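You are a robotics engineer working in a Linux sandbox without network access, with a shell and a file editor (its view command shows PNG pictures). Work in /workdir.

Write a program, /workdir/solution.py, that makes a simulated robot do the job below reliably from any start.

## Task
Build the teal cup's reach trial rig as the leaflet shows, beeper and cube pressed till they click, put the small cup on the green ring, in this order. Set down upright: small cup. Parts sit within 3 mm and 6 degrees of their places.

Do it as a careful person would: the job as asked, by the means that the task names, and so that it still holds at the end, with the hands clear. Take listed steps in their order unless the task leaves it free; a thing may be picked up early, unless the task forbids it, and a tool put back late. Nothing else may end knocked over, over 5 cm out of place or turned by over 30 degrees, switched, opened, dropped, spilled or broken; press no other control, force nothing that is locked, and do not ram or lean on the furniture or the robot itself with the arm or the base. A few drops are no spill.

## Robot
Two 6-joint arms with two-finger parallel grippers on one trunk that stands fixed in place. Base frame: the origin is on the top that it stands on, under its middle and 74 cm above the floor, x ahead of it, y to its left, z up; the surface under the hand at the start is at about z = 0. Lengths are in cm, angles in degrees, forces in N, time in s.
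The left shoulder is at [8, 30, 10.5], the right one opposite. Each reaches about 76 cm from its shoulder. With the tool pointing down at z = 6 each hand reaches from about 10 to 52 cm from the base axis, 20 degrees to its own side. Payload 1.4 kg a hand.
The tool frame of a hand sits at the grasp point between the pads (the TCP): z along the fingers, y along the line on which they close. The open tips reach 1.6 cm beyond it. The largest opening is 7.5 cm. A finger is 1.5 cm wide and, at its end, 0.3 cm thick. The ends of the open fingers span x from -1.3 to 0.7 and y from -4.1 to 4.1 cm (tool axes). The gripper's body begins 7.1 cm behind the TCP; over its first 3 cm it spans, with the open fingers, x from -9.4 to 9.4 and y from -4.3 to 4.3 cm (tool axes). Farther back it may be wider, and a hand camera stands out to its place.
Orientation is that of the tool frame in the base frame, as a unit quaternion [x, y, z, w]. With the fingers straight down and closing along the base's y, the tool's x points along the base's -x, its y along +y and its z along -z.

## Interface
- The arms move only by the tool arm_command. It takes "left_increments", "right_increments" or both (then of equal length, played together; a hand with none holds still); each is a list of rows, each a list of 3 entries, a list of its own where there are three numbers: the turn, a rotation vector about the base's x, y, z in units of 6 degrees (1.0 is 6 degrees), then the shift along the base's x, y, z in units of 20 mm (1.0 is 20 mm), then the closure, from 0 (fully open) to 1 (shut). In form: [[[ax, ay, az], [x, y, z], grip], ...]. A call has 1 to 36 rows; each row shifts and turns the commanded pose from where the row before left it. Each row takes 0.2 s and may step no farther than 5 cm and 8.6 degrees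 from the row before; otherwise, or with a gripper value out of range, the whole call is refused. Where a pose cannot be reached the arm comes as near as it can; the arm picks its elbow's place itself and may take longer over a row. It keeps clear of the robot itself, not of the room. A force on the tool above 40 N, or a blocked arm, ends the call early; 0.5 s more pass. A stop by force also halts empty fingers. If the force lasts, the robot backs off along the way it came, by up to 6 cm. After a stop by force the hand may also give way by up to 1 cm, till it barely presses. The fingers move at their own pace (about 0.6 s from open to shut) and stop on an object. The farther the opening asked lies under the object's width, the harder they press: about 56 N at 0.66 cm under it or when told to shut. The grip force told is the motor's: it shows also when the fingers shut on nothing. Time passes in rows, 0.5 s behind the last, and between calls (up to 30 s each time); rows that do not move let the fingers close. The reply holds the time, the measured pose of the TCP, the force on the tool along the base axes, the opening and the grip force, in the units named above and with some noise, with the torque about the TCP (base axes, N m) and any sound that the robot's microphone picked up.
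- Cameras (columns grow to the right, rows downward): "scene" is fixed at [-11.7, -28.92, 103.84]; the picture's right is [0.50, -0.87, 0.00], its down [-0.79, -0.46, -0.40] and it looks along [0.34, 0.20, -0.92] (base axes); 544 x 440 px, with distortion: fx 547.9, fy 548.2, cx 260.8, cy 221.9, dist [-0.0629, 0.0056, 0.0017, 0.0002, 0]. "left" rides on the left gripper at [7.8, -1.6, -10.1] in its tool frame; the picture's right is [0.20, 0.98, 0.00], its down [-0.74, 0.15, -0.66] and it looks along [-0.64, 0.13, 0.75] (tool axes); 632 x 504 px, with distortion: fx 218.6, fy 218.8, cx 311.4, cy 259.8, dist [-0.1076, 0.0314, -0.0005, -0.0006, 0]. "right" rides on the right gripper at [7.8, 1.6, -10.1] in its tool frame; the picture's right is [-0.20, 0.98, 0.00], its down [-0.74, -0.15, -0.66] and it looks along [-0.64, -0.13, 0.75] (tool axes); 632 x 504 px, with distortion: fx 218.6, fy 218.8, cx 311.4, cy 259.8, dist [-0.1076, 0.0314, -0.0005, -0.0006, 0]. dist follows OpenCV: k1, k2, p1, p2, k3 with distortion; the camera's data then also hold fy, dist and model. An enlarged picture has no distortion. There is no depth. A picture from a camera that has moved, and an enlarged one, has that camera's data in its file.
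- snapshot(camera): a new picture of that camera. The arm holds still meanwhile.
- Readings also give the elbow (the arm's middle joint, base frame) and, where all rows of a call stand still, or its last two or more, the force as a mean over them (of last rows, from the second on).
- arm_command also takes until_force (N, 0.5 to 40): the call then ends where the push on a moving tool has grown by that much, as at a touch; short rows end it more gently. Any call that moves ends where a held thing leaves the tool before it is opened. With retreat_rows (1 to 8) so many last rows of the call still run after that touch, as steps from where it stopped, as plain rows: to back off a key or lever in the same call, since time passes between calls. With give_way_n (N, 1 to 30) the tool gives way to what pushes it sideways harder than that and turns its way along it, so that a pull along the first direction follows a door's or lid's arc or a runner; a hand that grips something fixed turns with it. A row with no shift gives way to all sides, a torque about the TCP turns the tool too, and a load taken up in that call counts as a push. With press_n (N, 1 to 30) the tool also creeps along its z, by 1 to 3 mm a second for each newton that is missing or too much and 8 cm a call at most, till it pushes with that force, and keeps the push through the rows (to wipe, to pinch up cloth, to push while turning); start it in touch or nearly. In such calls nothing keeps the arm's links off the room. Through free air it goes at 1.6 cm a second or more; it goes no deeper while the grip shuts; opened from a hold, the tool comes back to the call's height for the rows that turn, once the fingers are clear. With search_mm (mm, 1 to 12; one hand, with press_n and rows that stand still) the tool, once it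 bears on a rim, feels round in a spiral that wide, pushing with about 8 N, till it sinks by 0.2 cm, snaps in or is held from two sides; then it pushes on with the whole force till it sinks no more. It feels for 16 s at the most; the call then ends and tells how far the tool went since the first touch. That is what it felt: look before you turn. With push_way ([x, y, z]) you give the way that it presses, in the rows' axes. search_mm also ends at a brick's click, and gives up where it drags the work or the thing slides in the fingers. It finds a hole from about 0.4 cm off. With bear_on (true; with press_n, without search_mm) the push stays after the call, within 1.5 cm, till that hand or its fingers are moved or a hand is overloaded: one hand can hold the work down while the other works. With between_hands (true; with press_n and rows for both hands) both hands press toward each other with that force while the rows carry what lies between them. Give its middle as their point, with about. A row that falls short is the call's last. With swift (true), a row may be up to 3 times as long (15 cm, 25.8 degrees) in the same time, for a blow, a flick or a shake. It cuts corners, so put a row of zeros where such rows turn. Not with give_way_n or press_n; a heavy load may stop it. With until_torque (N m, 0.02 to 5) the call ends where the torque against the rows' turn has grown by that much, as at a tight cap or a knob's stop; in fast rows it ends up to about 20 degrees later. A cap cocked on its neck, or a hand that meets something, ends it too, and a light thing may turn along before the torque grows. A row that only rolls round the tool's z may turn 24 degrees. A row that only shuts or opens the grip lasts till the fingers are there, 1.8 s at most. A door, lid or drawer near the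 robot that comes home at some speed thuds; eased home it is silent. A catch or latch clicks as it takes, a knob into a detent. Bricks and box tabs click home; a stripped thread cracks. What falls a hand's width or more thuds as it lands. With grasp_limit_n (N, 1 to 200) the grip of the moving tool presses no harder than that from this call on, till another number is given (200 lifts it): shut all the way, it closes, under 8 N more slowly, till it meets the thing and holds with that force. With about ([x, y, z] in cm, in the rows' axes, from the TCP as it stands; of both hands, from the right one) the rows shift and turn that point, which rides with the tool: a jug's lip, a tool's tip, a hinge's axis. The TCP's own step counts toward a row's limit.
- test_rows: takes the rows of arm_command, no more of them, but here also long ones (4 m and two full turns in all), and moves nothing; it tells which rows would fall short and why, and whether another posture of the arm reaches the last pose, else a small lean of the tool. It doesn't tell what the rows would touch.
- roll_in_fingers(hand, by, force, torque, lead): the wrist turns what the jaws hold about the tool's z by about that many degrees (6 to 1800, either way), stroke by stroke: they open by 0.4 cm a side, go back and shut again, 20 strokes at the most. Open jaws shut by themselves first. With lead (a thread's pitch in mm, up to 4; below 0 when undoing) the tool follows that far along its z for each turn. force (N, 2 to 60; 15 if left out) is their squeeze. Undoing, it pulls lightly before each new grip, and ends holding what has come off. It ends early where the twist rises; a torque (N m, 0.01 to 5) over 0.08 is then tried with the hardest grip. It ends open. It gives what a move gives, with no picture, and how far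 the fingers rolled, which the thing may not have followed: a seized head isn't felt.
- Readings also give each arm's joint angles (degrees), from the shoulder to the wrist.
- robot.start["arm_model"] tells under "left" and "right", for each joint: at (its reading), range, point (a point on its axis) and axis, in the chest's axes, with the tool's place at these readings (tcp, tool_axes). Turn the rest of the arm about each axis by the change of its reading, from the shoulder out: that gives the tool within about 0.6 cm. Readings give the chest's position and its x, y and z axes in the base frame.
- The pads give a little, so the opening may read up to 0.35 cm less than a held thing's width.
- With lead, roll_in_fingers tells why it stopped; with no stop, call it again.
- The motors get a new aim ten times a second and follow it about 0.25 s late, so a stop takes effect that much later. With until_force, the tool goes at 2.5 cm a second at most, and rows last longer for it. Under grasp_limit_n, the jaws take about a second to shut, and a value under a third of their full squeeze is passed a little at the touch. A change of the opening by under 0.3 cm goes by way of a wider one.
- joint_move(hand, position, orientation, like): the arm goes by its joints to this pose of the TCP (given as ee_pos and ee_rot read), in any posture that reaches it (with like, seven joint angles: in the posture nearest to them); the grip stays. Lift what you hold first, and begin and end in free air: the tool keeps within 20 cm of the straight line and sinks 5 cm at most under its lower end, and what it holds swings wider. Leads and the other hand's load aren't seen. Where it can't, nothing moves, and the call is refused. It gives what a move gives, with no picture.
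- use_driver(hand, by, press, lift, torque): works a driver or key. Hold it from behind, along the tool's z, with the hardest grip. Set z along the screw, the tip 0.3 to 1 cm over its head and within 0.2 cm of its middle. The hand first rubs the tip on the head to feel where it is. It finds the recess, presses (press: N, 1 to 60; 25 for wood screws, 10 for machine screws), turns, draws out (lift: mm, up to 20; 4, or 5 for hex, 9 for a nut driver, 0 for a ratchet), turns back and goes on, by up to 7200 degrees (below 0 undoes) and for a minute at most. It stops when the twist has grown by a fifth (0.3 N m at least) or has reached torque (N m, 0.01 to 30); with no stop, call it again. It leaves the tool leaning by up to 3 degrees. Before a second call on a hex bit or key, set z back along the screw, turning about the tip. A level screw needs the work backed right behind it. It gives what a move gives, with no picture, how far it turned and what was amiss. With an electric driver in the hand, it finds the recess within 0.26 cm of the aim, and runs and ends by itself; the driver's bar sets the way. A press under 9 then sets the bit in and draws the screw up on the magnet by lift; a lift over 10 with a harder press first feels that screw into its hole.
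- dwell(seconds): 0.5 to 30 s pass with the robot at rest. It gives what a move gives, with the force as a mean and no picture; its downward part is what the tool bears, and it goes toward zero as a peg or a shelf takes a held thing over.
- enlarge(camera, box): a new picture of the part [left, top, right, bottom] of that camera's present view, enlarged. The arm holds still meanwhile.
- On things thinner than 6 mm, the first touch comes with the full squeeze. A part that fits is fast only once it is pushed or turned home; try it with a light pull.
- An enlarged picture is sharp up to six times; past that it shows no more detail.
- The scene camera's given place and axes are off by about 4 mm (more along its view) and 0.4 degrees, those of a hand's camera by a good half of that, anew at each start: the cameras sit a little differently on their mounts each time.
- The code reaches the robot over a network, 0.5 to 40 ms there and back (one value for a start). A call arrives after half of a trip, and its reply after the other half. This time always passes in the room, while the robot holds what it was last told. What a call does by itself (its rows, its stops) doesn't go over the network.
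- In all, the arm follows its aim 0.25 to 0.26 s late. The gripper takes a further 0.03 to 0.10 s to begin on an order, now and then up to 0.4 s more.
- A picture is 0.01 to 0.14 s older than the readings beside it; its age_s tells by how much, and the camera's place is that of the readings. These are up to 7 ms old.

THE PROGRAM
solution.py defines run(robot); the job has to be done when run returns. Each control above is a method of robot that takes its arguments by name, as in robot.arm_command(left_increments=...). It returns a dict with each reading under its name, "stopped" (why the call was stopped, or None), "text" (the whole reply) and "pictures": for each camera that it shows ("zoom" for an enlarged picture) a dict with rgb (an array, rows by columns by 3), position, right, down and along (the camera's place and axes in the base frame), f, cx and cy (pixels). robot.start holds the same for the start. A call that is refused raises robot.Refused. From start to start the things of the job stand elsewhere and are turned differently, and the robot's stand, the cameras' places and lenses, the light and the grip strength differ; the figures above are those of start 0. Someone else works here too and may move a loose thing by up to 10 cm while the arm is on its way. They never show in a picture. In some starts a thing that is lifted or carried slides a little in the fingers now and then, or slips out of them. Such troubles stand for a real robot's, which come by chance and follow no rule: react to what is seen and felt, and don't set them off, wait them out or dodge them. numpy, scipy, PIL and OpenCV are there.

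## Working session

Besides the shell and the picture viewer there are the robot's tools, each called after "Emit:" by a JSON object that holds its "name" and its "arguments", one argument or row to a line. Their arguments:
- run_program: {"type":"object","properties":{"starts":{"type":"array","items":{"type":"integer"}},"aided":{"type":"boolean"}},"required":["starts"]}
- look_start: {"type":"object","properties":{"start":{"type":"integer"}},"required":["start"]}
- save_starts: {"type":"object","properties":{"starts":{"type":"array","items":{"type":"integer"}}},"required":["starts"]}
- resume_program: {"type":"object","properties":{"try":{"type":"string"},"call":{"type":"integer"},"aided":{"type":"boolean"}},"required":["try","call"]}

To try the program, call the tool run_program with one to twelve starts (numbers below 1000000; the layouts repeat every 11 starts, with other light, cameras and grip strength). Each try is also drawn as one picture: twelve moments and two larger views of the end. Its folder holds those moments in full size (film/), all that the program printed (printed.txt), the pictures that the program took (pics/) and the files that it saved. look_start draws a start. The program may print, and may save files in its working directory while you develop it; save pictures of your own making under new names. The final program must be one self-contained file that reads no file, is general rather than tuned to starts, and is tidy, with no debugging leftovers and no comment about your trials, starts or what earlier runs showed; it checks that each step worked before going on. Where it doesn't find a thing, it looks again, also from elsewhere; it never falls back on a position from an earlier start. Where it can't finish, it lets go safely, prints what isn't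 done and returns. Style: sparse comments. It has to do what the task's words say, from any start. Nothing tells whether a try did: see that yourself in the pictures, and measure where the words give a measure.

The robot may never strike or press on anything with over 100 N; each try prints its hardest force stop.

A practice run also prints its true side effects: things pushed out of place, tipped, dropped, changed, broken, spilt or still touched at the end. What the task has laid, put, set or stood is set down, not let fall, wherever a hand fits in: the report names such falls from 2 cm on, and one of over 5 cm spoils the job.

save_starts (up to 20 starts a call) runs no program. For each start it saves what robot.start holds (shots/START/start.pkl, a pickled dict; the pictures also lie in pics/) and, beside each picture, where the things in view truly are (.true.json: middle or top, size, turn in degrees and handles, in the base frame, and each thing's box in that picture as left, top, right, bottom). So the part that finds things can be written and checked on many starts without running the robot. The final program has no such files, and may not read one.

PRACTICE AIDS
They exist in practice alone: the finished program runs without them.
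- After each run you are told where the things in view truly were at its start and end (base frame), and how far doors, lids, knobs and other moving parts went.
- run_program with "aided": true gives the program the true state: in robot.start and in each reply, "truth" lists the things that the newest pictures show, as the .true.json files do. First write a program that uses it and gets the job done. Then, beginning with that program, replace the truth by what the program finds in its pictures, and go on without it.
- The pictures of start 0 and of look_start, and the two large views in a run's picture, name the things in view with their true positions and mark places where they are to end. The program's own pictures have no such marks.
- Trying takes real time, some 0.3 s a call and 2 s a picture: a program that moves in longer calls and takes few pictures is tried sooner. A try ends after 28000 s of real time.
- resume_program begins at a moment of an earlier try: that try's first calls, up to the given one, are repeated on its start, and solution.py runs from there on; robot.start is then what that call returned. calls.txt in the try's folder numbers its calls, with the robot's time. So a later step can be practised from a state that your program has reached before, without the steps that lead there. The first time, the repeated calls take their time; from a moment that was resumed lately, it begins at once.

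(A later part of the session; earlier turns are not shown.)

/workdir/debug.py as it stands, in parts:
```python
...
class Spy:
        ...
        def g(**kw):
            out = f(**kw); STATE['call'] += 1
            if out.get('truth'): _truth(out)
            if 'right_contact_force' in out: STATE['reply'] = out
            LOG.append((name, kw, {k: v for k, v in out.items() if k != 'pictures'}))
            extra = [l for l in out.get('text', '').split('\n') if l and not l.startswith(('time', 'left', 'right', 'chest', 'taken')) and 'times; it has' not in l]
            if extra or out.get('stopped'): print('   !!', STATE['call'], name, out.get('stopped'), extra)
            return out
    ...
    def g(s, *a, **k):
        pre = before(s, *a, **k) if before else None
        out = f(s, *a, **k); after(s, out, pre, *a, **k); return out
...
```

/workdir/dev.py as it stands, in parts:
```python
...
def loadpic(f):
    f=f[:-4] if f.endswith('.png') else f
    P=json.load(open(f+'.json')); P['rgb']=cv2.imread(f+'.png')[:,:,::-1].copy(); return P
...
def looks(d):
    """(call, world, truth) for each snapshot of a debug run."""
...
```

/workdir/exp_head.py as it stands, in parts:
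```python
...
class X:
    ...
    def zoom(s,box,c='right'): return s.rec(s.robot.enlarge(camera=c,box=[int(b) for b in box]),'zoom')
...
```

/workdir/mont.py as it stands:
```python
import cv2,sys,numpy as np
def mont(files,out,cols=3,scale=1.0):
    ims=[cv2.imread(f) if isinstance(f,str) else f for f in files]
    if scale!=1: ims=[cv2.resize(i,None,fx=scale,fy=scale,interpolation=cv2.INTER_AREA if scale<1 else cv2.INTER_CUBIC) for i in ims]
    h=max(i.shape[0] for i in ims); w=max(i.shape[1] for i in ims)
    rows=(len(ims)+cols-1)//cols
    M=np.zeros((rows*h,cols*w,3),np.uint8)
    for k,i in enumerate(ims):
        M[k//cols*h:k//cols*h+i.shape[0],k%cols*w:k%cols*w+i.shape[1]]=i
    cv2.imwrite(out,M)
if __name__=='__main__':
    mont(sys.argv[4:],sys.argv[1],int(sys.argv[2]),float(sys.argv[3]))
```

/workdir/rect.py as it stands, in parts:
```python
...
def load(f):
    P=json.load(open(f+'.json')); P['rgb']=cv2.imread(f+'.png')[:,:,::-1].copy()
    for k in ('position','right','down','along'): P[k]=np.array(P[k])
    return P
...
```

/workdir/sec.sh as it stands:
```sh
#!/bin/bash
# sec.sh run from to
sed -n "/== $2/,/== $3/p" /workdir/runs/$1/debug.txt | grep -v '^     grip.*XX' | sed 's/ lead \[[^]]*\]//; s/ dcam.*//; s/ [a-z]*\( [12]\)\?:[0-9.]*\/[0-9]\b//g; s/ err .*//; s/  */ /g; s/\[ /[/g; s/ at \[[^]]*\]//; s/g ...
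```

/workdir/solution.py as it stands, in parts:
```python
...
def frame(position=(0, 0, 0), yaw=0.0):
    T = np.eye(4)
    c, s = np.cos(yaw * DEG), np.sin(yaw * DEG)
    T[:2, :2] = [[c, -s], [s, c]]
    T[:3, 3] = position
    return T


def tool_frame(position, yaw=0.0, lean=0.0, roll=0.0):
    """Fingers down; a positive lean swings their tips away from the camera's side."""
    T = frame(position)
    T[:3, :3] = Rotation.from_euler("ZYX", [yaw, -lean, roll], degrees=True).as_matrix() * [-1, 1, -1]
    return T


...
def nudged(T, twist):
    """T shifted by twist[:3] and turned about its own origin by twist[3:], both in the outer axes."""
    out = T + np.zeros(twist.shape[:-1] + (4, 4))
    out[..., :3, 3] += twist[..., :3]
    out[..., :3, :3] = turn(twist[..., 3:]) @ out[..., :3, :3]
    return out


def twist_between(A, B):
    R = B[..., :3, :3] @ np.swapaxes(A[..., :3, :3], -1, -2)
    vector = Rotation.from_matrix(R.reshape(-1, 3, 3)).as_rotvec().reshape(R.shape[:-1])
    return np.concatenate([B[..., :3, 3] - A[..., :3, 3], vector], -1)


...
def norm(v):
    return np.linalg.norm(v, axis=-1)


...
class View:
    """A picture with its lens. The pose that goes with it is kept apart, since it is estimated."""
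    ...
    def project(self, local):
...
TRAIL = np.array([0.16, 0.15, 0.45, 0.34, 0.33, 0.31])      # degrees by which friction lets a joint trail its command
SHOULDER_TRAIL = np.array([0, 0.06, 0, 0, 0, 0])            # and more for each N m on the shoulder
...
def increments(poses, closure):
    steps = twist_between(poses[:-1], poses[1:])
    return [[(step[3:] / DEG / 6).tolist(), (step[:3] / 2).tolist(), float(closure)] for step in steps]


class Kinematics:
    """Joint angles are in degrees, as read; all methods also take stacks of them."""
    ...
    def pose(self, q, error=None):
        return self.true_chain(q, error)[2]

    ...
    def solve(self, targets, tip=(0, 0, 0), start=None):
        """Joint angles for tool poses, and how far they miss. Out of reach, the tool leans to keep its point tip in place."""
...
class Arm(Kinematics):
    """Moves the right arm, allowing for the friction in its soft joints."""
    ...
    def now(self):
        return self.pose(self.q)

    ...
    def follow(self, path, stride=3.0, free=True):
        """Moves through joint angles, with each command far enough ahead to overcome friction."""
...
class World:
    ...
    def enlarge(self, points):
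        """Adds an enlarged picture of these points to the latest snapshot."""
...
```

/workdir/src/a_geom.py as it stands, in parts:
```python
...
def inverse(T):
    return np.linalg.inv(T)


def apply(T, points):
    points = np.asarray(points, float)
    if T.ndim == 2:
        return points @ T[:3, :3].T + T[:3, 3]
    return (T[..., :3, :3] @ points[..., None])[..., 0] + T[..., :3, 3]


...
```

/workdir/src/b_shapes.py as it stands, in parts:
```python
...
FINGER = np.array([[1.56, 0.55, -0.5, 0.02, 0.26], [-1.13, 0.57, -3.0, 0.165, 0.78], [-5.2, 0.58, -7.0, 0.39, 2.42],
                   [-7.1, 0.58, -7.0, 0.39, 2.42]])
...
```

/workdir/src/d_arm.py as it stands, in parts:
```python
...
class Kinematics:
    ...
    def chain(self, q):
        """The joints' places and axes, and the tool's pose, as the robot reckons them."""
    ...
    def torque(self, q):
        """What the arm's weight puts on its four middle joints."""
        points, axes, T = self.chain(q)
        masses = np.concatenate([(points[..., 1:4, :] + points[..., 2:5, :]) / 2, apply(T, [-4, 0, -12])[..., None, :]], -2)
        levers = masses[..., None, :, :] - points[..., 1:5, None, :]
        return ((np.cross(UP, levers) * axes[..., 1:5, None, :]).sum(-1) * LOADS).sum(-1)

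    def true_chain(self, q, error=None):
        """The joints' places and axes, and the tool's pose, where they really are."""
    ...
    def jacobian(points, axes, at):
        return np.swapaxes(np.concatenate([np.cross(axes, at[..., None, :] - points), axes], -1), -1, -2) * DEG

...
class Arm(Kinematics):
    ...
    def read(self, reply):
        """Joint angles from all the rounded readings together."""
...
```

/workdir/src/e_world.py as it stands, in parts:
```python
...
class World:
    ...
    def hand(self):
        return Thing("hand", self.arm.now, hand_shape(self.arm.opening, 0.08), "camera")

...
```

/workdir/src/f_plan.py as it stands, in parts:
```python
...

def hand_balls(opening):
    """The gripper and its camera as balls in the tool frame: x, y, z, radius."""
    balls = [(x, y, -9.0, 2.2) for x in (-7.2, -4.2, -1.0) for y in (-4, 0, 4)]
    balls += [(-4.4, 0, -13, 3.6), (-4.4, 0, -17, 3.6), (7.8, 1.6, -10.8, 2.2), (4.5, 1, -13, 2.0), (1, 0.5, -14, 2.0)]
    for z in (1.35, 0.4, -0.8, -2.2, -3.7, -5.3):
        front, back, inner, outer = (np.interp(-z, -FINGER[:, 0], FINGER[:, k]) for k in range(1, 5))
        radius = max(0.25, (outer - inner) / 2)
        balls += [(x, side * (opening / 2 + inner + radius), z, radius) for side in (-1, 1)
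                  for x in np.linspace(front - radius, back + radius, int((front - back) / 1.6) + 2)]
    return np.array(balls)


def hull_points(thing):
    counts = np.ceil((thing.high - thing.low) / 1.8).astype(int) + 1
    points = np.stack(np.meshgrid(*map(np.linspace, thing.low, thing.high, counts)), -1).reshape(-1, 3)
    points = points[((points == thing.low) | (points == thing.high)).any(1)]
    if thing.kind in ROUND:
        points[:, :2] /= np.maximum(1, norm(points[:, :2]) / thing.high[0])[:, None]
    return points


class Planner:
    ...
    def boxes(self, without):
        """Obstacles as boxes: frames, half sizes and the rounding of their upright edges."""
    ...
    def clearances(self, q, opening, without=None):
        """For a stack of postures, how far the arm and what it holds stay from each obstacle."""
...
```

View /workdir/tmp/m.png

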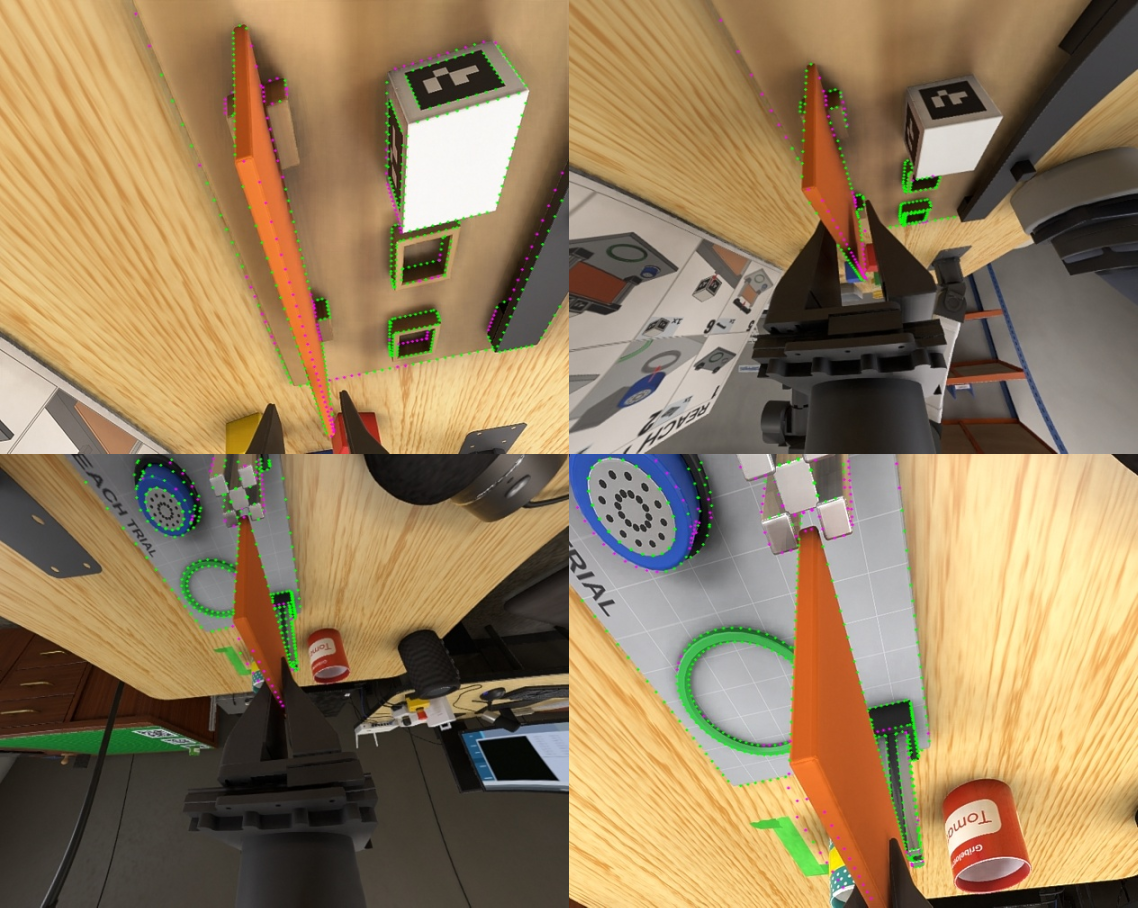

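```bash
cd /workdir; ./sec.sh 014_start16 'place cup' 'zzz' | grep -v 'fit.*v1' | grep -B1 -A3 'inserted' | sed 's/post [12]:[^ ]* //g; s/ F \[[^]]*\]//'| head -30; echo; ./sec.sh 014_start31 'place cup' 'zzz' | sed 's/post [12]:[^ ]* //g'| head -44
```

```text
 [200] push rel [0.21 -0.01 0.13] tilt [-0.64 -0.16] yaw -0.9
 inserted True
  -> rel [0.25 0.04 0.09] tilt [-0.66 -0.05] yaw -0.9
 fit69 [202] v2 base:0.67/400 screen:0.96/19 cup:0.73/401
  -> rel [0.24 0.02 0.11] tilt [-0.64 -0.02] yaw -0.9
--
 [214] push rel [-0.23 -0.19 0.11] tilt [0.5 -0.19] yaw 1.4
 inserted True
  -> rel [-0.2 -0.13 0.1 ] tilt [0.16 -0.15] yaw 1.4
 fit73 [216] v2 base:0.66/402 cup:0.73/407
  -> rel [-0.21 -0.11 0.11] tilt [0.26 -0.2 ] yaw 1.4
--
 [227] push rel [-0.12 -0.31 0.15] tilt [0.49 -0.63] yaw -0.1
 inserted True
  -> rel [-0.06 -0.31 0.11] tilt [-0.07 -0.55] yaw -0.1
 fit77 [229] v2 base:0.67/399 cup:0.75/420
  -> rel [-0.06 -0.29 0.11] tilt [-0.01 -0.58] yaw -0.1
--
 [240] push rel [0.08 0.2 0.12] tilt [-0.14 0.17] yaw 1.9
 inserted True
  -> rel [0.1 0.2 0.11] tilt [-0.18 0.17] yaw 1.9
 fit81 [242] v2 base:0.68/407 cup:0.72/420
  -> rel [0.1 0.18 0.11] tilt [-0.04 0.1 ] yaw 1.9
--
 [253] push rel [-0.2 0.03 0.14] tilt [0.41 -0.08] yaw 0.8
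 inserted True
  -> rel [-0.14 0.04 0.11] tilt [0.25 0.03] yaw 0.8
 fit85 [255] v2 base:0.66/405 cup:0.74/424
  -> rel [-0.17 0.03 0.12] tilt [0.31 -0.07] yaw 0.8
--

== place cup call 331 t=499.1 cpu=127
 [332] travel F [-0.7 0.1 0.4] rel [0.05 -0.03 2.11] tilt [-0.09 0.29] yaw 0.1
 fit87 [333] v1 base:0.83/170 screen:0.71/26 rail:0.59/45 cup:0.68/178
  -> rel [0.11 -0.17 2.09] tilt [-0.06 0.29] yaw 0.1
 fit88 [334] v2 base:0.65/379 screen:0.82/34 rail:0.60/45 cup:0.67/427
  -> rel [0.09 -0.19 2.11] tilt [-0.06 0.37] yaw 0.0
 [335] straight F [0.2 -0.7 2.6] rel [0.18 0.34 1.28] tilt [-0.84 0.12] yaw 0.2
 [336] nudge F [0.2 0.4 3.6] rel [0.27 0.43 1.25] tilt [-1.16 0.33] yaw 0.3
 [337] nudge F [0.3 0.5 3.9] rel [0.26 0.48 1.24] tilt [-1.31 0.33] yaw 1.0
 [338] nudge F [-0.6 -1.3 2.8] rel [0.14 0.72 1.18] tilt [-1.72 0.04] yaw 2.7
 fit89 [339] v1 base:0.80/187 screen:0.95/26 rail:0.75/33 cup:0.69/178
  -> rel [0.2 0.77 1.16] tilt [-1.73 0.02] yaw 2.6
 fit90 [340] v2 base:0.62/398 screen:0.96/32 rail:0.76/33 cup:0.69/426
  -> rel [0.19 0.76 1.19] tilt [-1.86 0.1 ] yaw 2.6
 [341] straight F [-0.6 -1.5 4. ] rel [0.11 0.49 1.18] tilt [-1.24 0.12] yaw 0.8
 [342] nudge F [-2. 0. 5.1] rel [0.06 0.54 1.16] tilt [-1.24 -0.12] yaw 1.1
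 [343] nudge F [-1.9 1. 6.9] rel [0.04 0.57 1.16] tilt [-1.13 -0.36] yaw 1.1
 [344] nudge F [-0.1 -1.3 7.3] rel [0.11 0.46 1.13] tilt [-1.1 -0.1] yaw 0.8
 fit91 [345] v1 base:0.81/180 screen:0.93/24 rail:0.66/31 cup:0.70/178
  -> rel [0.08 0.54 1.17] tilt [-1.2 -0.09] yaw 1.0
 fit92 [346] v2 base:0.63/405 screen:0.95/31 rail:0.70/31 cup:0.69/426
  -> rel [0.07 0.54 1.17] tilt [-1.27 -0.09] yaw 1.0
 [347] straight F [-1.1 -1.6 8.1] rel [-0.02 0.33 1.17] tilt [-1. 0.09] yaw 0.5
 [348] nudge F [-1.7 0.9 9.1] rel [0.04 0.34 1.21] tilt [-0.85 0.02] yaw 0.5
 [349] nudge F [-2.9 1.6 9. ] rel [0.05 0.38 1.19] tilt [-0.87 0. ] yaw 0.5
 [350] nudge F [-2.1 0.5 9.7] rel [0.05 0.38 1.19] tilt [-0.87 -0.04] yaw 0.4
 fit93 [351] v1 base:0.82/180 screen:0.93/25 rail:0.67/32 cup:0.69/178
  -> rel [0.11 0.38 1.18] tilt [-0.86 0.07] yaw 0.5
 fit94 [352] v2 base:0.64/403 screen:0.95/31 rail:0.66/32 cup:0.69/425
  -> rel [0.1 0.37 1.19] tilt [-0.92 0.11] yaw 0.4
 [353] nudge F [-2. 0.3 11.8] rel [0.1 0.42 1.13] tilt [-0.95 0.06] yaw 0.3
 [354] nudge F [-1.6 0.7 12.8] rel [0.06 0.4 1.12] tilt [-0.97 -0.04] yaw 0.0
 [355] nudge F [-2.1 1.5 11.4] rel [0.08 0.35 1.04] tilt [-0.84 -0.1 ] yaw 0.3
 [356] nudge F [-1.3 1. 10.7] rel [0.29 0.39 1.06] tilt [-0.91 0.45] yaw 1.4
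 [357] nudge F [-2.3 0.4 11.8] rel [0.31 0.36 1.01] tilt [-0.59 0.39] yaw 2.1
 [358] nudge F [-1.4 -0.8 11.3] rel [0.31 0.37 0.99] tilt [-0.53 0.4 ] yaw 2.5
 [359] nudge F [-0.9 -0.6 13. ] rel [0.36 0.28 1.1 ] tilt [-0.89 0.63] yaw 1.9
 [360] nudge F [-3.5 0. 17.2] rel [0.26 0.79 0.75] tilt [-2.11 -0.16] yaw 2.1
 [361] push F [-2.1 -0.2 15. ] rel [0.03 0.75 0.68] tilt [-2.16 -0.81] yaw 2.0
 [362] push F [-2.5 0.3 18. ] rel [-0.39 0.64 0.56] tilt [-1.98 -2.03] yaw 1.7
 inserted False
 [363] straight F [-1.2 0. 7.8] rel [-0.69 0.18 0.7 ] tilt [-1.22 -2.73] yaw 1.5
 [364] straight F [-2.2 -0.9 11.1] rel [-0.27 -0.05 0.96] tilt [-0.21 -0.6 ] yaw 0.2
 [365] nudge F [-2.4 -0.1 11.9] rel [-0.12 -0.05 0.84] tilt [-0.07 -0.41] yaw 0.7
```

```bash
cd /workdir; ls runs/014_start31/film; grep -n 'grasp yaw' runs/014_start*/debug.txt | awk -F: '{a[$1]=$3} END{for(k in a) print k,a[k]}'; cat > t20.py <<'E'
from dev import *
for d in ('014_start31','014_start9','014_start16','013_start7','014_start35'):
    L=[x for x in looks('runs/'+d) if x[1]['held']=='cup']
    for c,s,make,tr in L[1:2]:
        w=make(); P=Planner(w.arm,w); g=P.clearances(w.arm.q[None],6.5)[0]; B=P.boxes(None)
        print(d,c,'q',w.arm.q,[(B[0][k][:3,3].round(1).tolist(),round(float(g[k]),1)) for k in np.argsort(g)[:4]])
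        if d[-2:]=='31':
            pts,_,T=w.arm.true_chain(w.arm.q); print(pts,T); rail=w.things['rail']; cube=w.things['cube']
            print('rail in tool',apply(inverse(T)@rail.pose,[[-9.5,-1.4,1.8],[-5,-1.4,1.8],[0,-1.4,1.8],[5,-1.4,1.8],[9.5,-1.4,1.8]]),'cube',apply(inverse(T)@cube.pose,[[a,b,3.6] for a in(-1.8,1.8) for b in (-1.8,1.8)]))
E
OMP_NUM_THREADS=1 python3 t20.py; python3 mont.py tmp/m.png 2 1 $(ls runs/014_start31/film/* | sed -n '10,11p')
```

```text
00_0s.png
01_40s.png
02_68s.png
03_105s.png
04_137s.png
05_174s.png
06_218s.png
07_274s.png
08_340s.png
09_449s.png
10_555s.png
11_660s.png
runs/014_start41/debug.txt    grasp yaw 82 lean 15
runs/014_start16/debug.txt    grasp yaw -13 lean 30
runs/014_start9/debug.txt    grasp yaw -49 lean 30
runs/014_start35/debug.txt    grasp yaw -49 lean 30
runs/014_start31/debug.txt    grasp yaw -45 lean 30
runs/014_start12/debug.txt    grasp yaw -84 lean 40
014_start31 339 q [-45.96 -22.73 134.8   46.91  68.66 -35.79] [([22.299999237060547, -43.70000076293945, 1.600000023841858], 0.5), ([24.399999618530273, -39.400001525878906, 0.699999988079071], 1.1), ([29.799999237060547, -39.0, 15.0], 1.3), ([29.799999237060547, -38.900001525878906, 12.899999618530273], 2.0)]
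[[  4.49 -28.99   6.43]
 [  5.84 -30.43  10.54]
 [ -1.65 -23.12  34.78]
 [ 15.79 -41.    31.29]
 [ 20.51 -45.78  26.25]
 [ 19.86 -43.4   21.57]] [[ -0.85   0.11   0.52  22.83]
 [  0.1    0.99  -0.06 -43.72]
 [ -0.52   0.    -0.85   8.08]
 [  0.     0.     0.     1.  ]]
rail in tool [[-5.21 14.56 -2.76]
 [-6.04 10.17 -2.28]
 [-6.96  5.28 -1.75]
 [-7.88  0.4  -1.22]
 [-8.71 -4.   -0.75]] cube [[-11.82   4.16  -3.  ]
 [ -8.82   3.39  -4.84]
 [-11.16   7.67  -3.39]
 [ -8.17   6.91  -5.23]]
014_start9 189 q [-45.4  -24.19 135.98  45.68  70.5  -32.21] [([22.200000762939453, -43.5, 1.600000023841858], 0.5), ([24.299999237060547, -39.29999923706055, 0.699999988079071], 1.0), ([29.700000762939453, -38.79999923706055, 15.0], 1.2), ([29.700000762939453, -38.70000076293945, 12.899999618530273], 1.9)]
014_start16 191 q [-42.89 -36.32 140.98  61.15  67.9  -47.72] [([18.200000762939453, -38.900001525878906, 1.600000023841858], 0.3), ([21.299999237060547, -35.29999923706055, 0.699999988079071], 0.9), ([6.0, -30.0, 0.0], 2.1), ([26.700000762939453, -36.20000076293945, 12.899999618530273], 2.3)]
013_start7 183 q [-53.1  -29.39 137.81  46.81  75.38 -35.99] [([21.100000381469727, -46.099998474121094, 1.600000023841858], 0.3), ([23.5, -42.099998474121094, 0.699999988079071], 0.9), ([29.0, -41.900001525878906, 15.0], 1.7), ([28.899999618530273, -41.900001525878906, 12.899999618530273], 2.2)]
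014_start35 213 q [ 30.51 -41.09 143.    50.48 103.18  29.01] [([22.5, -22.799999237060547, 1.600000023841858], 0.5), ([23.899999618530273, -18.299999237060547, 0.699999988079071], 1.1), ([29.200000762939453, -17.0, 15.0], 1.7), ([29.200000762939453, -17.0, 12.899999618530273], 2.2)]
```

View /workdir/tmp/m.png

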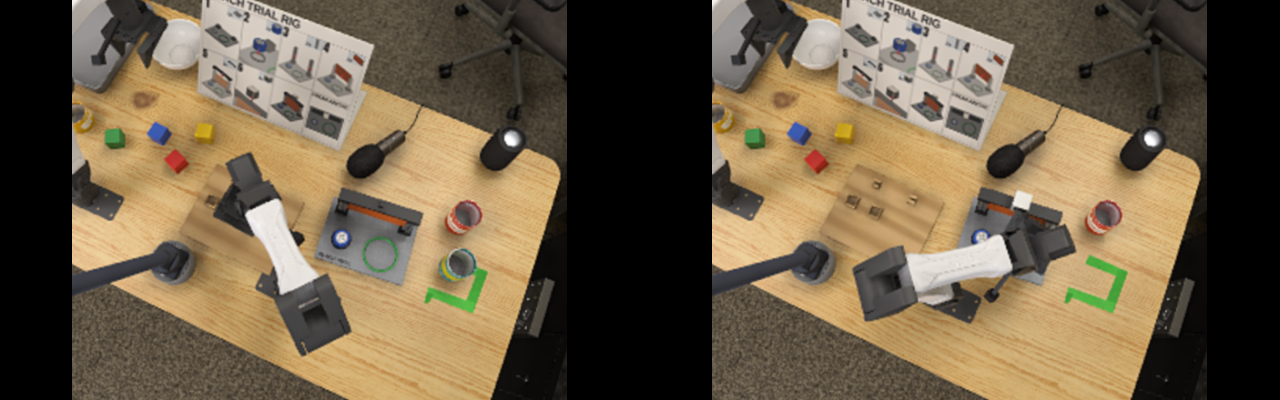

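```bash
cd /workdir; cat src/[a-z]_*.py > solution.py; cat >> solution.py <<'E'

import pickle
def run(robot):
    arm = Arm(robot); out = []
    arm.closure = 0.13
    arm.follow([arm.solve(tool_frame((36, -30, 17)))[0]])
    for q in ([10, -10, 95, 5, 90, 90], [10, -10, 95, 5, 90, 0], [10, -10, 95, 5, 90, -90]):
        arm.follow([np.array(q, float)])
        v = View(robot.start["pictures"]["scene"]); p = v.project(apply(inverse(v.told), apply(arm.now, [-2, 0, -7])))
        p = np.clip(p, [100, 80], [444, 360])
        robot.enlarge(camera="scene", box=[int(p[0] - 100), int(p[1] - 80), int(p[0] + 100), int(p[1] + 80)])
        out.append((arm.now, arm.opening, arm.q)); print(arm.now[:3, 3], p)
    pickle.dump(out, open("hand.pkl", "wb"))
E
python3 - <<'E'
from dev import *
st=pickle.load(open('shots/0/start.pkl','rb')); K=Kinematics(st); print(K.low,K.high,K.home)
for q in ([10, -10, 95, 5, 90, 90], [10, -10, 95, 5, 90, 0]): print(K.pose(np.array(q,float)))
E
```

```text
[-146.8  -86.8    3.2  -86.8    3.2 -116.8] [171.8 116.8 173.8  86.8 176.8 116.8] [ 0.49 26.25 73.78 81.67 89.47  0.65]
[[ -0.17   0.01   0.98  49.93]
 [  0.98   0.     0.17 -17.79]
 [  0.     1.    -0.01  44.61]
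 [  0.     0.     0.     1.  ]]
[[ -0.01  -0.17   0.98  50.66]
 [ -0.     0.98   0.17 -22.13]
 [ -1.     0.    -0.01  40.2 ]
 [  0.     0.     0.     1.  ]]
```

```bash
cd /workdir; python3 - <<'E'
from dev import *
st=pickle.load(open('shots/0/start.pkl','rb')); K=Kinematics(st); v=View(st['pictures']['scene'])
for q in ([40,-40,120,-20,90,90],[40,-50,130,-15,90,90],[35,-55,135,-15,90,90]):
    T=K.pose(np.array(q,float)); c=apply(T,[-2,0,-7]); r=c-v.told[:3,3]; print(c,v.project(apply(inverse(v.told),c)),(r/norm(r))@T[:3,:3])
E
sed -i 's/for q in (\[10, -10, 95, 5, 90, 90\].*/for q in ([40,-50,130,-15,90,90],[40,-50,130,-15,90,0],[40,-50,130,-15,90,-90]):/' solution.py
```

```text
[ 21.92 -13.51  49.6 ] [290.28 117.92] [-0.15 -0.99  0.06]
[ 19.93 -15.18  45.04] [292.59 156.34] [-0.14 -0.99  0.08]
[ 20.01 -17.26  43.22] [306.64 170.39] [-0.12 -0.99  0.06]
```

Emit:
{"name": "run_program", "arguments": {
  "starts": [0],
  "aided": true
}}

```text
start 0: the program ran to its end; ended at 13 s after 7 calls; force stops 0; side effects: none; picture: runs/015_start0/film.png
truly, at the start (base frame, cm): trial base middle [25.5, -19.3, 1.8], turned -93.0 degrees; slotted post middle [24.1, 17.8, 6.3], turned -102.0 degrees; slotted post middle [22.8, 11.4, 6.3], turned -102.0 degrees; orange screen middle [28.8, 8.1, 4.6], turned -102.0 degrees; top rail middle [15.8, 11.8, 2.3], turned -102.0 degrees; marker cube middle [21.7, 6.0, 2.6], turned -102.0 degrees; blue beeper middle [20.4, -0.3, 2.0], turned -102.0 degrees; small cup middle [27.1, -42.5, 4.1], turned -129.0 degrees; green ring top [22.8, -23.1, 1.4], turned -93.0 degrees; yellow wooden block middle [33.0, 29.0, 2.0], turned -76.0 degrees; red tomato tub middle [45.9, -42.2, 4.1], turned -41.0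 degrees; blue wooden block middle [28.0, 40.0, 2.0], turned -93.0 degrees; trial rig leaflet middle [53.0, 16.5, 13.3], turned -90.0 degrees; microphone mute button middle [50.6, -16.0, 4.3], slid to -0.0 (shut 0.0, open 0.2); microphone middle [47.5, -14.4, 2.8], turned -26.0 degrees; red wooden block middle [23.0, 32.0, 2.0], turned -110.0 degrees
truly, at the end (base frame, cm): trial base middle [25.5, -19.3, 1.8], turned -93.0 degrees; slotted post middle [24.1, 17.8, 6.3], turned -102.0 degrees; slotted post middle [22.8, 11.4, 6.3], turned -102.0 degrees; orange screen middle [28.8, 8.1, 4.6], turned -102.0 degrees; top rail middle [15.8, 11.8, 2.3], turned -102.0 degrees; marker cube middle [21.7, 6.0, 2.6], turned -102.0 degrees; blue beeper middle [20.4, -0.3, 2.0], turned -102.0 degrees; small cup middle [27.1, -42.5, 4.1], turned -129.0 degrees; yellow wooden block middle [33.0, 29.0, 2.0], turned -76.0 degrees; blue wooden block middle [28.0, 40.0, 2.0], turned -93.0 degrees; trial rig leaflet middle [53.0, 16.5, 13.3], turned -90.0 degrees; red wooden block middle [23.0, 32.0, 2.0], turned -110.0 degrees; cereal bowl middle [52.0, 47.0, 3.4], turned -90.0 degrees; green wooden block middle [22.0, 50.0, 2.0], turned -59.0 degrees; plywood parts board middle [21.9, 9.5, 1.2], turned -102.0 degrees; yellow corn tub middle [23.0, 62.0, 2.8], turned -60.0 degrees
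truly, parts that move: microphone mute button slides from 0 (shut) to 2 (open) mm: -0 at the start, -0 to -0 on the way, -0 at the end
[23.68461622 -9.69648145 48.11048706] [293.66181901 155.49863954]
[ 27.46292744 -11.54492838  44.11224597] [306.92643054 155.90766166]
[ 29.41227451 -16.45631319  47.76656021] [331.70278328 150.43755283]
```

```bash
cd /workdir; cat > t21.py <<'E'
from dev import *
d='runs/015_start0'; H=pickle.load(open(d+'/hand.pkl','rb')); F=sorted(glob.glob(d+'/pics/*zoom.png')); ims=[]
for k,((T,w,q),f) in enumerate(zip(H,F)):
    v=View(loadpic(f)); s=22
    U,Z=np.meshgrid(np.linspace(-13,13,26*s+1),np.linspace(-24,4,28*s+1))
    P=np.stack([U,0*U+(-3 if k==0 else 3),Z],-1) if k!=1 else np.stack([0*U-3,U,Z],-1)
    im=cv2.remap(v.rgb,v.project(apply(inverse(v.told)@T,P)).astype('f4'),None,cv2.INTER_CUBIC); im=(255*(im.clip(0,255)/255)**.55).astype('u1')[:,:,::-1].copy()
    im[::2*s,::5]=(255,128,0); im[::5,s::2*s]=(255,128,0); cv2.circle(im,(13*s,24*s),4,(0,0,255),-1)
    for b in hand_balls(w): cv2.circle(im,(int((b[0 if k!=1 else 1]+13)*s),int((b[2]+24)*s)),int(b[3]*s),(0,255,0),1)
    ims.append(im)
cv2.imwrite('tmp/m.png',np.hstack(ims))
E
python3 t21.py
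```

```text
(no output)
```

View /workdir/tmp/m.png

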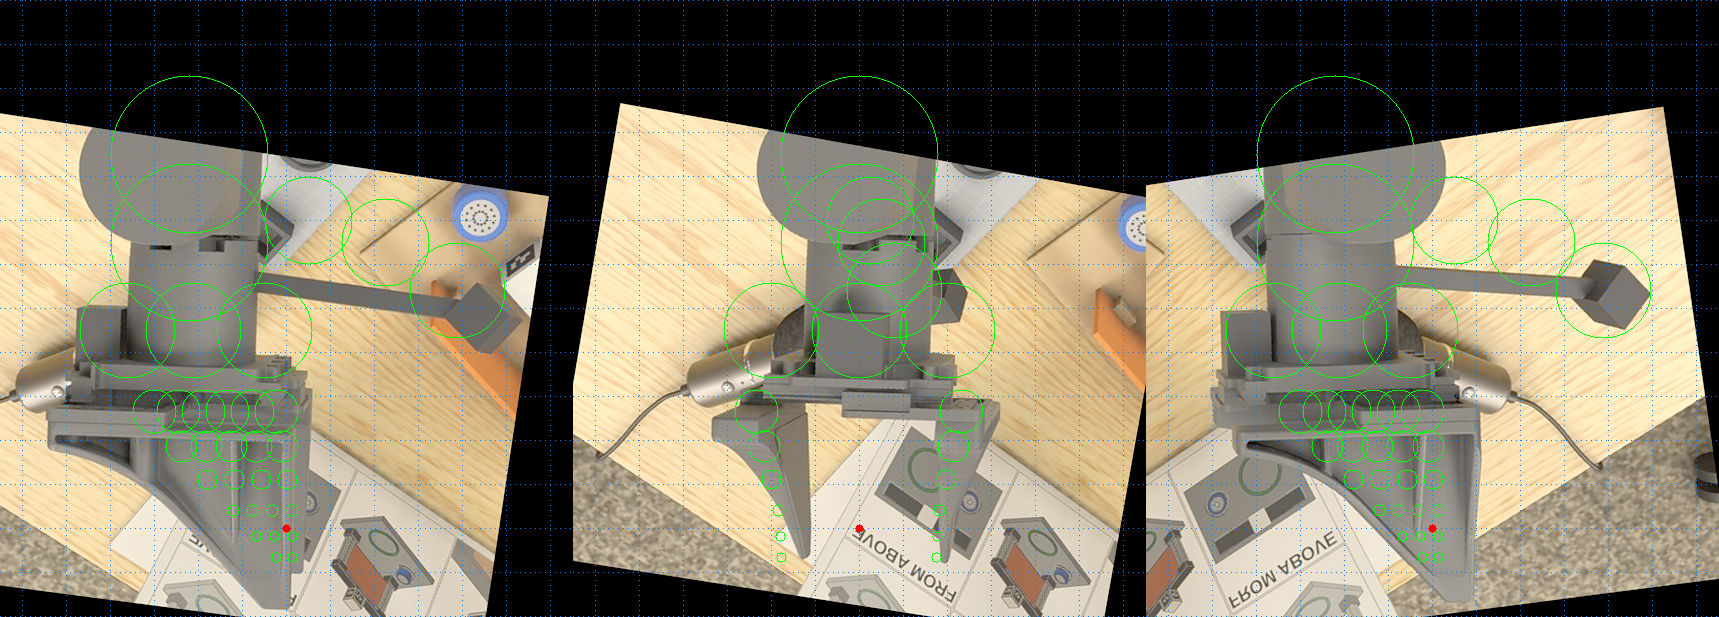

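```bash
cd /workdir; python3 - <<'E'
s=open('src/f_plan.py').read()
i=s.index('def hand_balls'); j=s.index('def hull_points')
s=s[:i]+'''def hand_balls(opening):
    """The gripper and its camera as balls in the tool frame: x, y, z, radius."""
    balls = [(x, y, -7.7, 1.6) for x in (-8.5, -5.9, -3.1, -0.5) for y in (-3, 0, 3)]
    balls += [(-8, 0, -10, 2.2), (-4.4, 0, -11, 3.4), (-4.4, 0, -14, 3.6), (-4.4, 0, -17.5, 4.0)]
    balls += [(8.1, 1.6, -10.6, 2.1), (4.5, 1.2, -11.2, 1.2), (2.3, 0.8, -11.4, 1.2), (0, 0.5, -11.7, 1.2)]
    for z in (1.35, 0.4, -0.8, -2.0, -3.2, -4.4, -5.8):
        front, inner, outer = (np.interp(-z, -FINGER[:, 0], FINGER[:, k]) for k in (1, 3, 4))
        radius = max(0.25, (outer - inner) / 2)
        heel = np.interp(z, (-4.8, 1.56), (-9.9, -0.5))
        balls += [(x, side * (opening / 2 + inner + radius), z, radius) for side in (-1, 1)
                  for x in np.linspace(front - radius, heel + radius, int((front - heel) / 1.6) + 2)]
    return np.array(balls)


'''+s[j:]
open('src/f_plan.py','w').write(s)
E
cat > t22.py <<'E'
from dev import *
d,a,b=sys.argv[1],int(sys.argv[2]),int(sys.argv[3])
LOG,st=pickle.load(open(f'runs/{d}/log.pkl','rb')); n=0; K=Kinematics(st)
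for e in LOG:
    if e[0] not in('state','world'): n+=1
    if e[0]=='state' and a<=n<=b:
        aim,q,bias,(a0,q0)=e[1:]
        print(n,'dAim',aim-a0,'dq',q-q0,'lead',aim-q)
print(q,K.torque(q),bias); p,ax,T=K.chain(q); print(K.jacobian(p,ax,apply(T,[3,0,5]))[:3])
E
python3 t22.py 014_start16 203 228
```

```text
203 dAim [-0.09 -0.47 -2.75  2.24 -0.31  0.24] dq [-0.12  0.   -1.91  1.68 -0.07 -0.02] lead [-0.16 -0.3  -0.62  0.58 -0.31 -0.09]
204 dAim [ 1.3   0.6   0.11 -0.04  0.91  0.25] dq [ 0.76  0.45 -0.05  0.1   0.1   0.12] lead [ 0.37 -0.15 -0.45  0.45  0.51  0.04]
205 dAim [-0.09 -0.06  0.46  0.32 -0.55 -1.44] dq [ 0.04  0.13  0.03 -0.07 -0.09 -0.9 ] lead [ 0.24 -0.34 -0.03  0.83  0.04 -0.51]
206 dAim [ 0.07 -0.26  0.03  0.39 -0.09 -0.35] dq [ 0.26 -0.21  0.    0.19 -0.   -0.39] lead [ 0.05 -0.39  0.    1.03 -0.05 -0.46]
207 dAim [-0.11  0.18  0.    0.32 -0.   -0.38] dq [ 0.02  0.09  0.01  0.21  0.01 -0.11] lead [-0.08 -0.3  -0.01  1.14 -0.06 -0.73]
210 dAim [ 0.71  0.09  0.01 -0.45  0.74  1.51] dq [ 0.88  0.13 -0.07  0.08  0.61  0.8 ] lead [-0.26 -0.34  0.08  0.61  0.08 -0.01]
211 dAim [-0.02  0.13  2.18 -2.09 -0.25 -1.03] dq [ 0.1  -0.19  1.56 -1.2  -0.02 -0.3 ] lead [-0.37 -0.02  0.7  -0.28 -0.15 -0.74]
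212 dAim [ 0.1  -0.03 -0.37  1.35  0.27  0.41] dq [ 0.04 -0.04 -0.01  0.08 -0.01  0.08] lead [-0.31 -0.01  0.34  0.99  0.13 -0.41]
213 dAim [0.04 0.11 0.31 0.46 0.29 0.07] dq [ 0.    0.25 -0.03  0.14 -0.02 -0.08] lead [-0.28 -0.15  0.68  1.32  0.44 -0.25]
214 dAim [ 0.    0.04 -0.46 -0.38 -0.41 -0.08] dq [-0.01 -0.02 -0.02 -0.03  0.01 -0.01] lead [-0.26 -0.08  0.23  0.96  0.02 -0.33]
217 dAim [ 0.17 -0.41 -2.77  2.24 -0.19  0.34] dq [ 0.1  -0.1  -1.45  1.91  0.11  0.11] lead [-0.19 -0.39 -1.09  1.29 -0.27 -0.1 ]
218 dAim [-0.54 -0.24  0.54 -1.8   0.64  1.26] dq [-0.3  -0.19  0.02 -0.99  0.22  0.99] lead [-0.43 -0.44 -0.56  0.48  0.15  0.18]
221 dAim [-0.55  0.57  0.5   0.29 -0.33 -0.39] dq [-0.23  0.05 -0.04  0.06 -0.09  0.2 ] lead [-0.75  0.08 -0.03  0.71 -0.09 -0.41]
222 dAim [ 0.29 -0.24 -0.04  0.06  0.58 -0.28] dq [-0.08  0.13  0.02  0.04  0.47 -0.29] lead [-0.38 -0.29 -0.08  0.72  0.03 -0.4 ]
223 dAim [-0.08  0.13  0.02  0.04 -0.89 -0.42] dq [ 0.01 -0.    0.   -0.02 -0.17 -0.13] lead [-0.47 -0.15 -0.07  0.79 -0.7  -0.69]
224 dAim [ 0.01 -0.    2.23 -2.24  0.38  0.9 ] dq [-0.21  0.1   1.31 -0.99 -0.02  0.12] lead [-0.25 -0.26  0.85 -0.45 -0.3   0.09]
225 dAim [-0.22  0.26 -0.6   1.59  0.28 -0.39] dq [-0.1   0.1  -0.05  0.12 -0.18 -0.1 ] lead [-0.37 -0.11  0.3   1.02  0.15 -0.2 ]
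226 dAim [-0.1   0.25  0.26  0.48  0.13 -0.12] dq [-0.19  0.11 -0.02  0.1  -0.13 -0.2 ] lead [-0.28  0.04  0.58  1.39  0.42 -0.12]
227 dAim [-0.18 -0.1  -0.44 -0.39 -0.54 -0.18] dq [ 0.1  -0.01 -0.01 -0.03  0.1   0.09] lead [-0.56 -0.04  0.16  1.04 -0.22 -0.39]
[-43.21 -34.61 141.9   60.2   68.1  -47.81] [0.67 5.3  0.36 0.14] [-0.46 -0.16 -0.07  0.77 -0.32 -0.29]
[[ 0.13 -0.12 -0.4  -0.38 -0.26 -0.02]
 [ 0.21  0.12  0.38  0.36 -0.29  0.13]
 [-0.   -0.2  -0.47 -0.03 -0.05  0.01]]
```

```bash
cd /workdir; cat src/[a-z]_*.py > solution.py; cat >> solution.py <<'E'

import pickle
def run(robot):
    arm = Arm(robot); out = []; rnd = np.random.default_rng(0); tip = np.array([3, 0, 5.])
    for pose in (tool_frame((20, -38, 14), 0, 30), tool_frame((30, -22, 15), 90, 15)):
        arm.follow([arm.solve(pose)[0]])
        for mode in range(4):
            errs = []
            for k in range(14):
                target = nudged(pose, np.r_[rnd.normal(size=3) * [.12, .12, .1], 0, 0, 0])
                q = arm.solve(target, tip, arm.q)[0]; q0 = arm.q.copy()
                step = np.where(np.abs(q - q0) > 0.05, q - q0, 0); lead = np.sign(step) * (TRAIL + SHOULDER_TRAIL * abs(arm.torque(q)[0]))
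                if mode == 0: arm.bias0 = arm.bias.copy()
                aim = q0 + step + lead + arm.bias
                s = np.where(lead == 0, 1, np.sign(lead))
                pre = [None, aim - s * [0, 0, .55, 0, 0, 0], aim - s * [.15, .25, .6, .45, .45, .45], None][mode]
                rows = [arm.aim] + ([pre] if pre is not None else []) + [aim] * (2 if mode < 3 else 6)
                arm.read(robot.arm_command(right_increments=increments(arm.chain(np.array(rows))[2], 0))); arm.aim = aim
                arm.bias += 0.15 * (q0 + step - arm.q)
                errs.append(np.r_[arm.q - q0 - step, twist_between(arm.pose(q0 + step) @ frame(tip), arm.now @ frame(tip))[:3], np.sign(step)])
            e = np.array(errs)[1:]; out.append(e)
            print(mode, 'sd', e[:, :9].std(0).round(2), 'over', (e[:, :6] * e[:, 9:]).mean(0).round(2))
    pickle.dump(out, open("e.pkl", "wb"))
E
```

```text
(no output)
```

Emit:
{"name": "run_program", "arguments": {
  "starts": [3],
  "aided": true
}}

```text
start 3: the program ran to its end; ended at 148 s after 114 calls; force stops 0; side effects: none; picture: runs/016_start3/film.png
truly, at the start (base frame, cm): trial base middle [22.6, -44.6, 1.8], turned -107.0 degrees; slotted post middle [21.5, -2.6, 6.3], turned -90.0 degrees; slotted post middle [21.5, -9.1, 6.3], turned -90.0 degrees; orange screen middle [27.9, -11.1, 4.6], turned -90.0 degrees; top rail middle [14.4, -10.1, 2.3], turned -90.0 degrees; marker cube middle [21.4, -14.6, 2.6], turned -90.0 degrees; blue beeper middle [21.4, -21.1, 2.0], turned -90.0 degrees; small cup middle [25.6, -67.4, 4.1], turned -95.0 degrees; green ring top [19.0, -47.7, 1.4], turned -107.0 degrees; foam windscreen middle [42.0, -31.7, 3.7], turned -26.0 degrees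; microphone middle [47.5, -34.4, 2.8], turned -26.0 degrees; microphone mute button middle [50.6, -36.0, 4.3], slid to -0.0 (shut 0.0, open 0.2); cereal bowl middle [52.0, 27.0, 3.4], turned -90.0 degrees; blue wooden block middle [28.0, 20.0, 2.0], turned -93.0 degrees; green wooden block middle [22.0, 30.0, 2.0], turned -59.0 degrees; yellow corn tub middle [23.0, 42.0, 2.8], turned -60.0 degrees
truly, at the end (base frame, cm): trial base middle [22.6, -44.6, 1.8], turned -107.0 degrees; slotted post middle [21.5, -2.6, 6.3], turned -90.0 degrees; slotted post middle [21.5, -9.1, 6.3], turned -90.0 degrees; orange screen middle [27.9, -11.1, 4.6], turned -90.0 degrees; top rail middle [14.4, -10.1, 2.3], turned -90.0 degrees; marker cube middle [21.4, -14.6, 2.6], turned -90.0 degrees; blue beeper middle [21.4, -21.1, 2.0], turned -90.0 degrees; small cup middle [25.6, -67.4, 4.1], turned -95.0 degrees; green ring top [19.0, -47.7, 1.4], turned -107.0 degrees; cereal bowl middle [52.0, 27.0, 3.4], turned -90.0 degrees; blue wooden block middle [28.0, 20.0, 2.0], turned -93.0 degrees; foam windscreen middle [42.0, -31.7, 3.7], turned -26.0 degrees; green wooden block middle [22.0, 30.0, 2.0], turned -59.0 degrees; plywood parts board middle [20.9, -11.1, 1.2], turned -90.0 degrees; yellow corn tub middle [23.0, 42.0, 2.8], turned -60.0 degrees; yellow wooden block middle [33.0, 9.0, 2.0], turned -76.0 degrees
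truly, parts that move: microphone mute button slides from 0 (shut) to 2 (open) mm: -0 at the start, -0 to -0 on the way, -0 at the end
0 sd [0.3  0.17 0.16 0.15 0.14 0.25 0.08 0.1  0.09] over [-0.11 -0.   -0.11 -0.13 -0.05 -0.09]
1 sd [0.37 0.22 0.15 0.14 0.29 0.33 0.06 0.09 0.09] over [ 0.18  0.14  0.01 -0.01  0.17  0.15]
2 sd [0.23 0.21 0.18 0.22 0.1  0.21 0.08 0.05 0.08] over [-0.12  0.08 -0.03 -0.1  -0.06 -0.1 ]
3 sd [0.22 0.19 0.14 0.2  0.08 0.25 0.09 0.08 0.07] over [-0.    0.01 -0.08 -0.08  0.01 -0.04]
0 sd [0.23 0.1  0.17 0.1  0.14 0.23 0.08 0.12 0.05] over [-0.04 -0.03 -0.   -0.05  0.09 -0.01]
1 sd [0.21 0.18 0.21 0.19 0.17 0.23 0.08 0.09 0.07] over [0.05 0.13 0.13 0.14 0.12 0.05]
2 sd [0.13 0.15 0.18 0.19 0.14 0.21 0.08 0.09 0.05] over [-0.03  0.02 -0.05 -0.04  0.06 -0.06]
3 sd [0.11 0.14 0.16 0.13 0.11 0.16 0.06 0.05 0.06] over [-0.05  0.02 -0.02 -0.01  0.02 -0.02]
```

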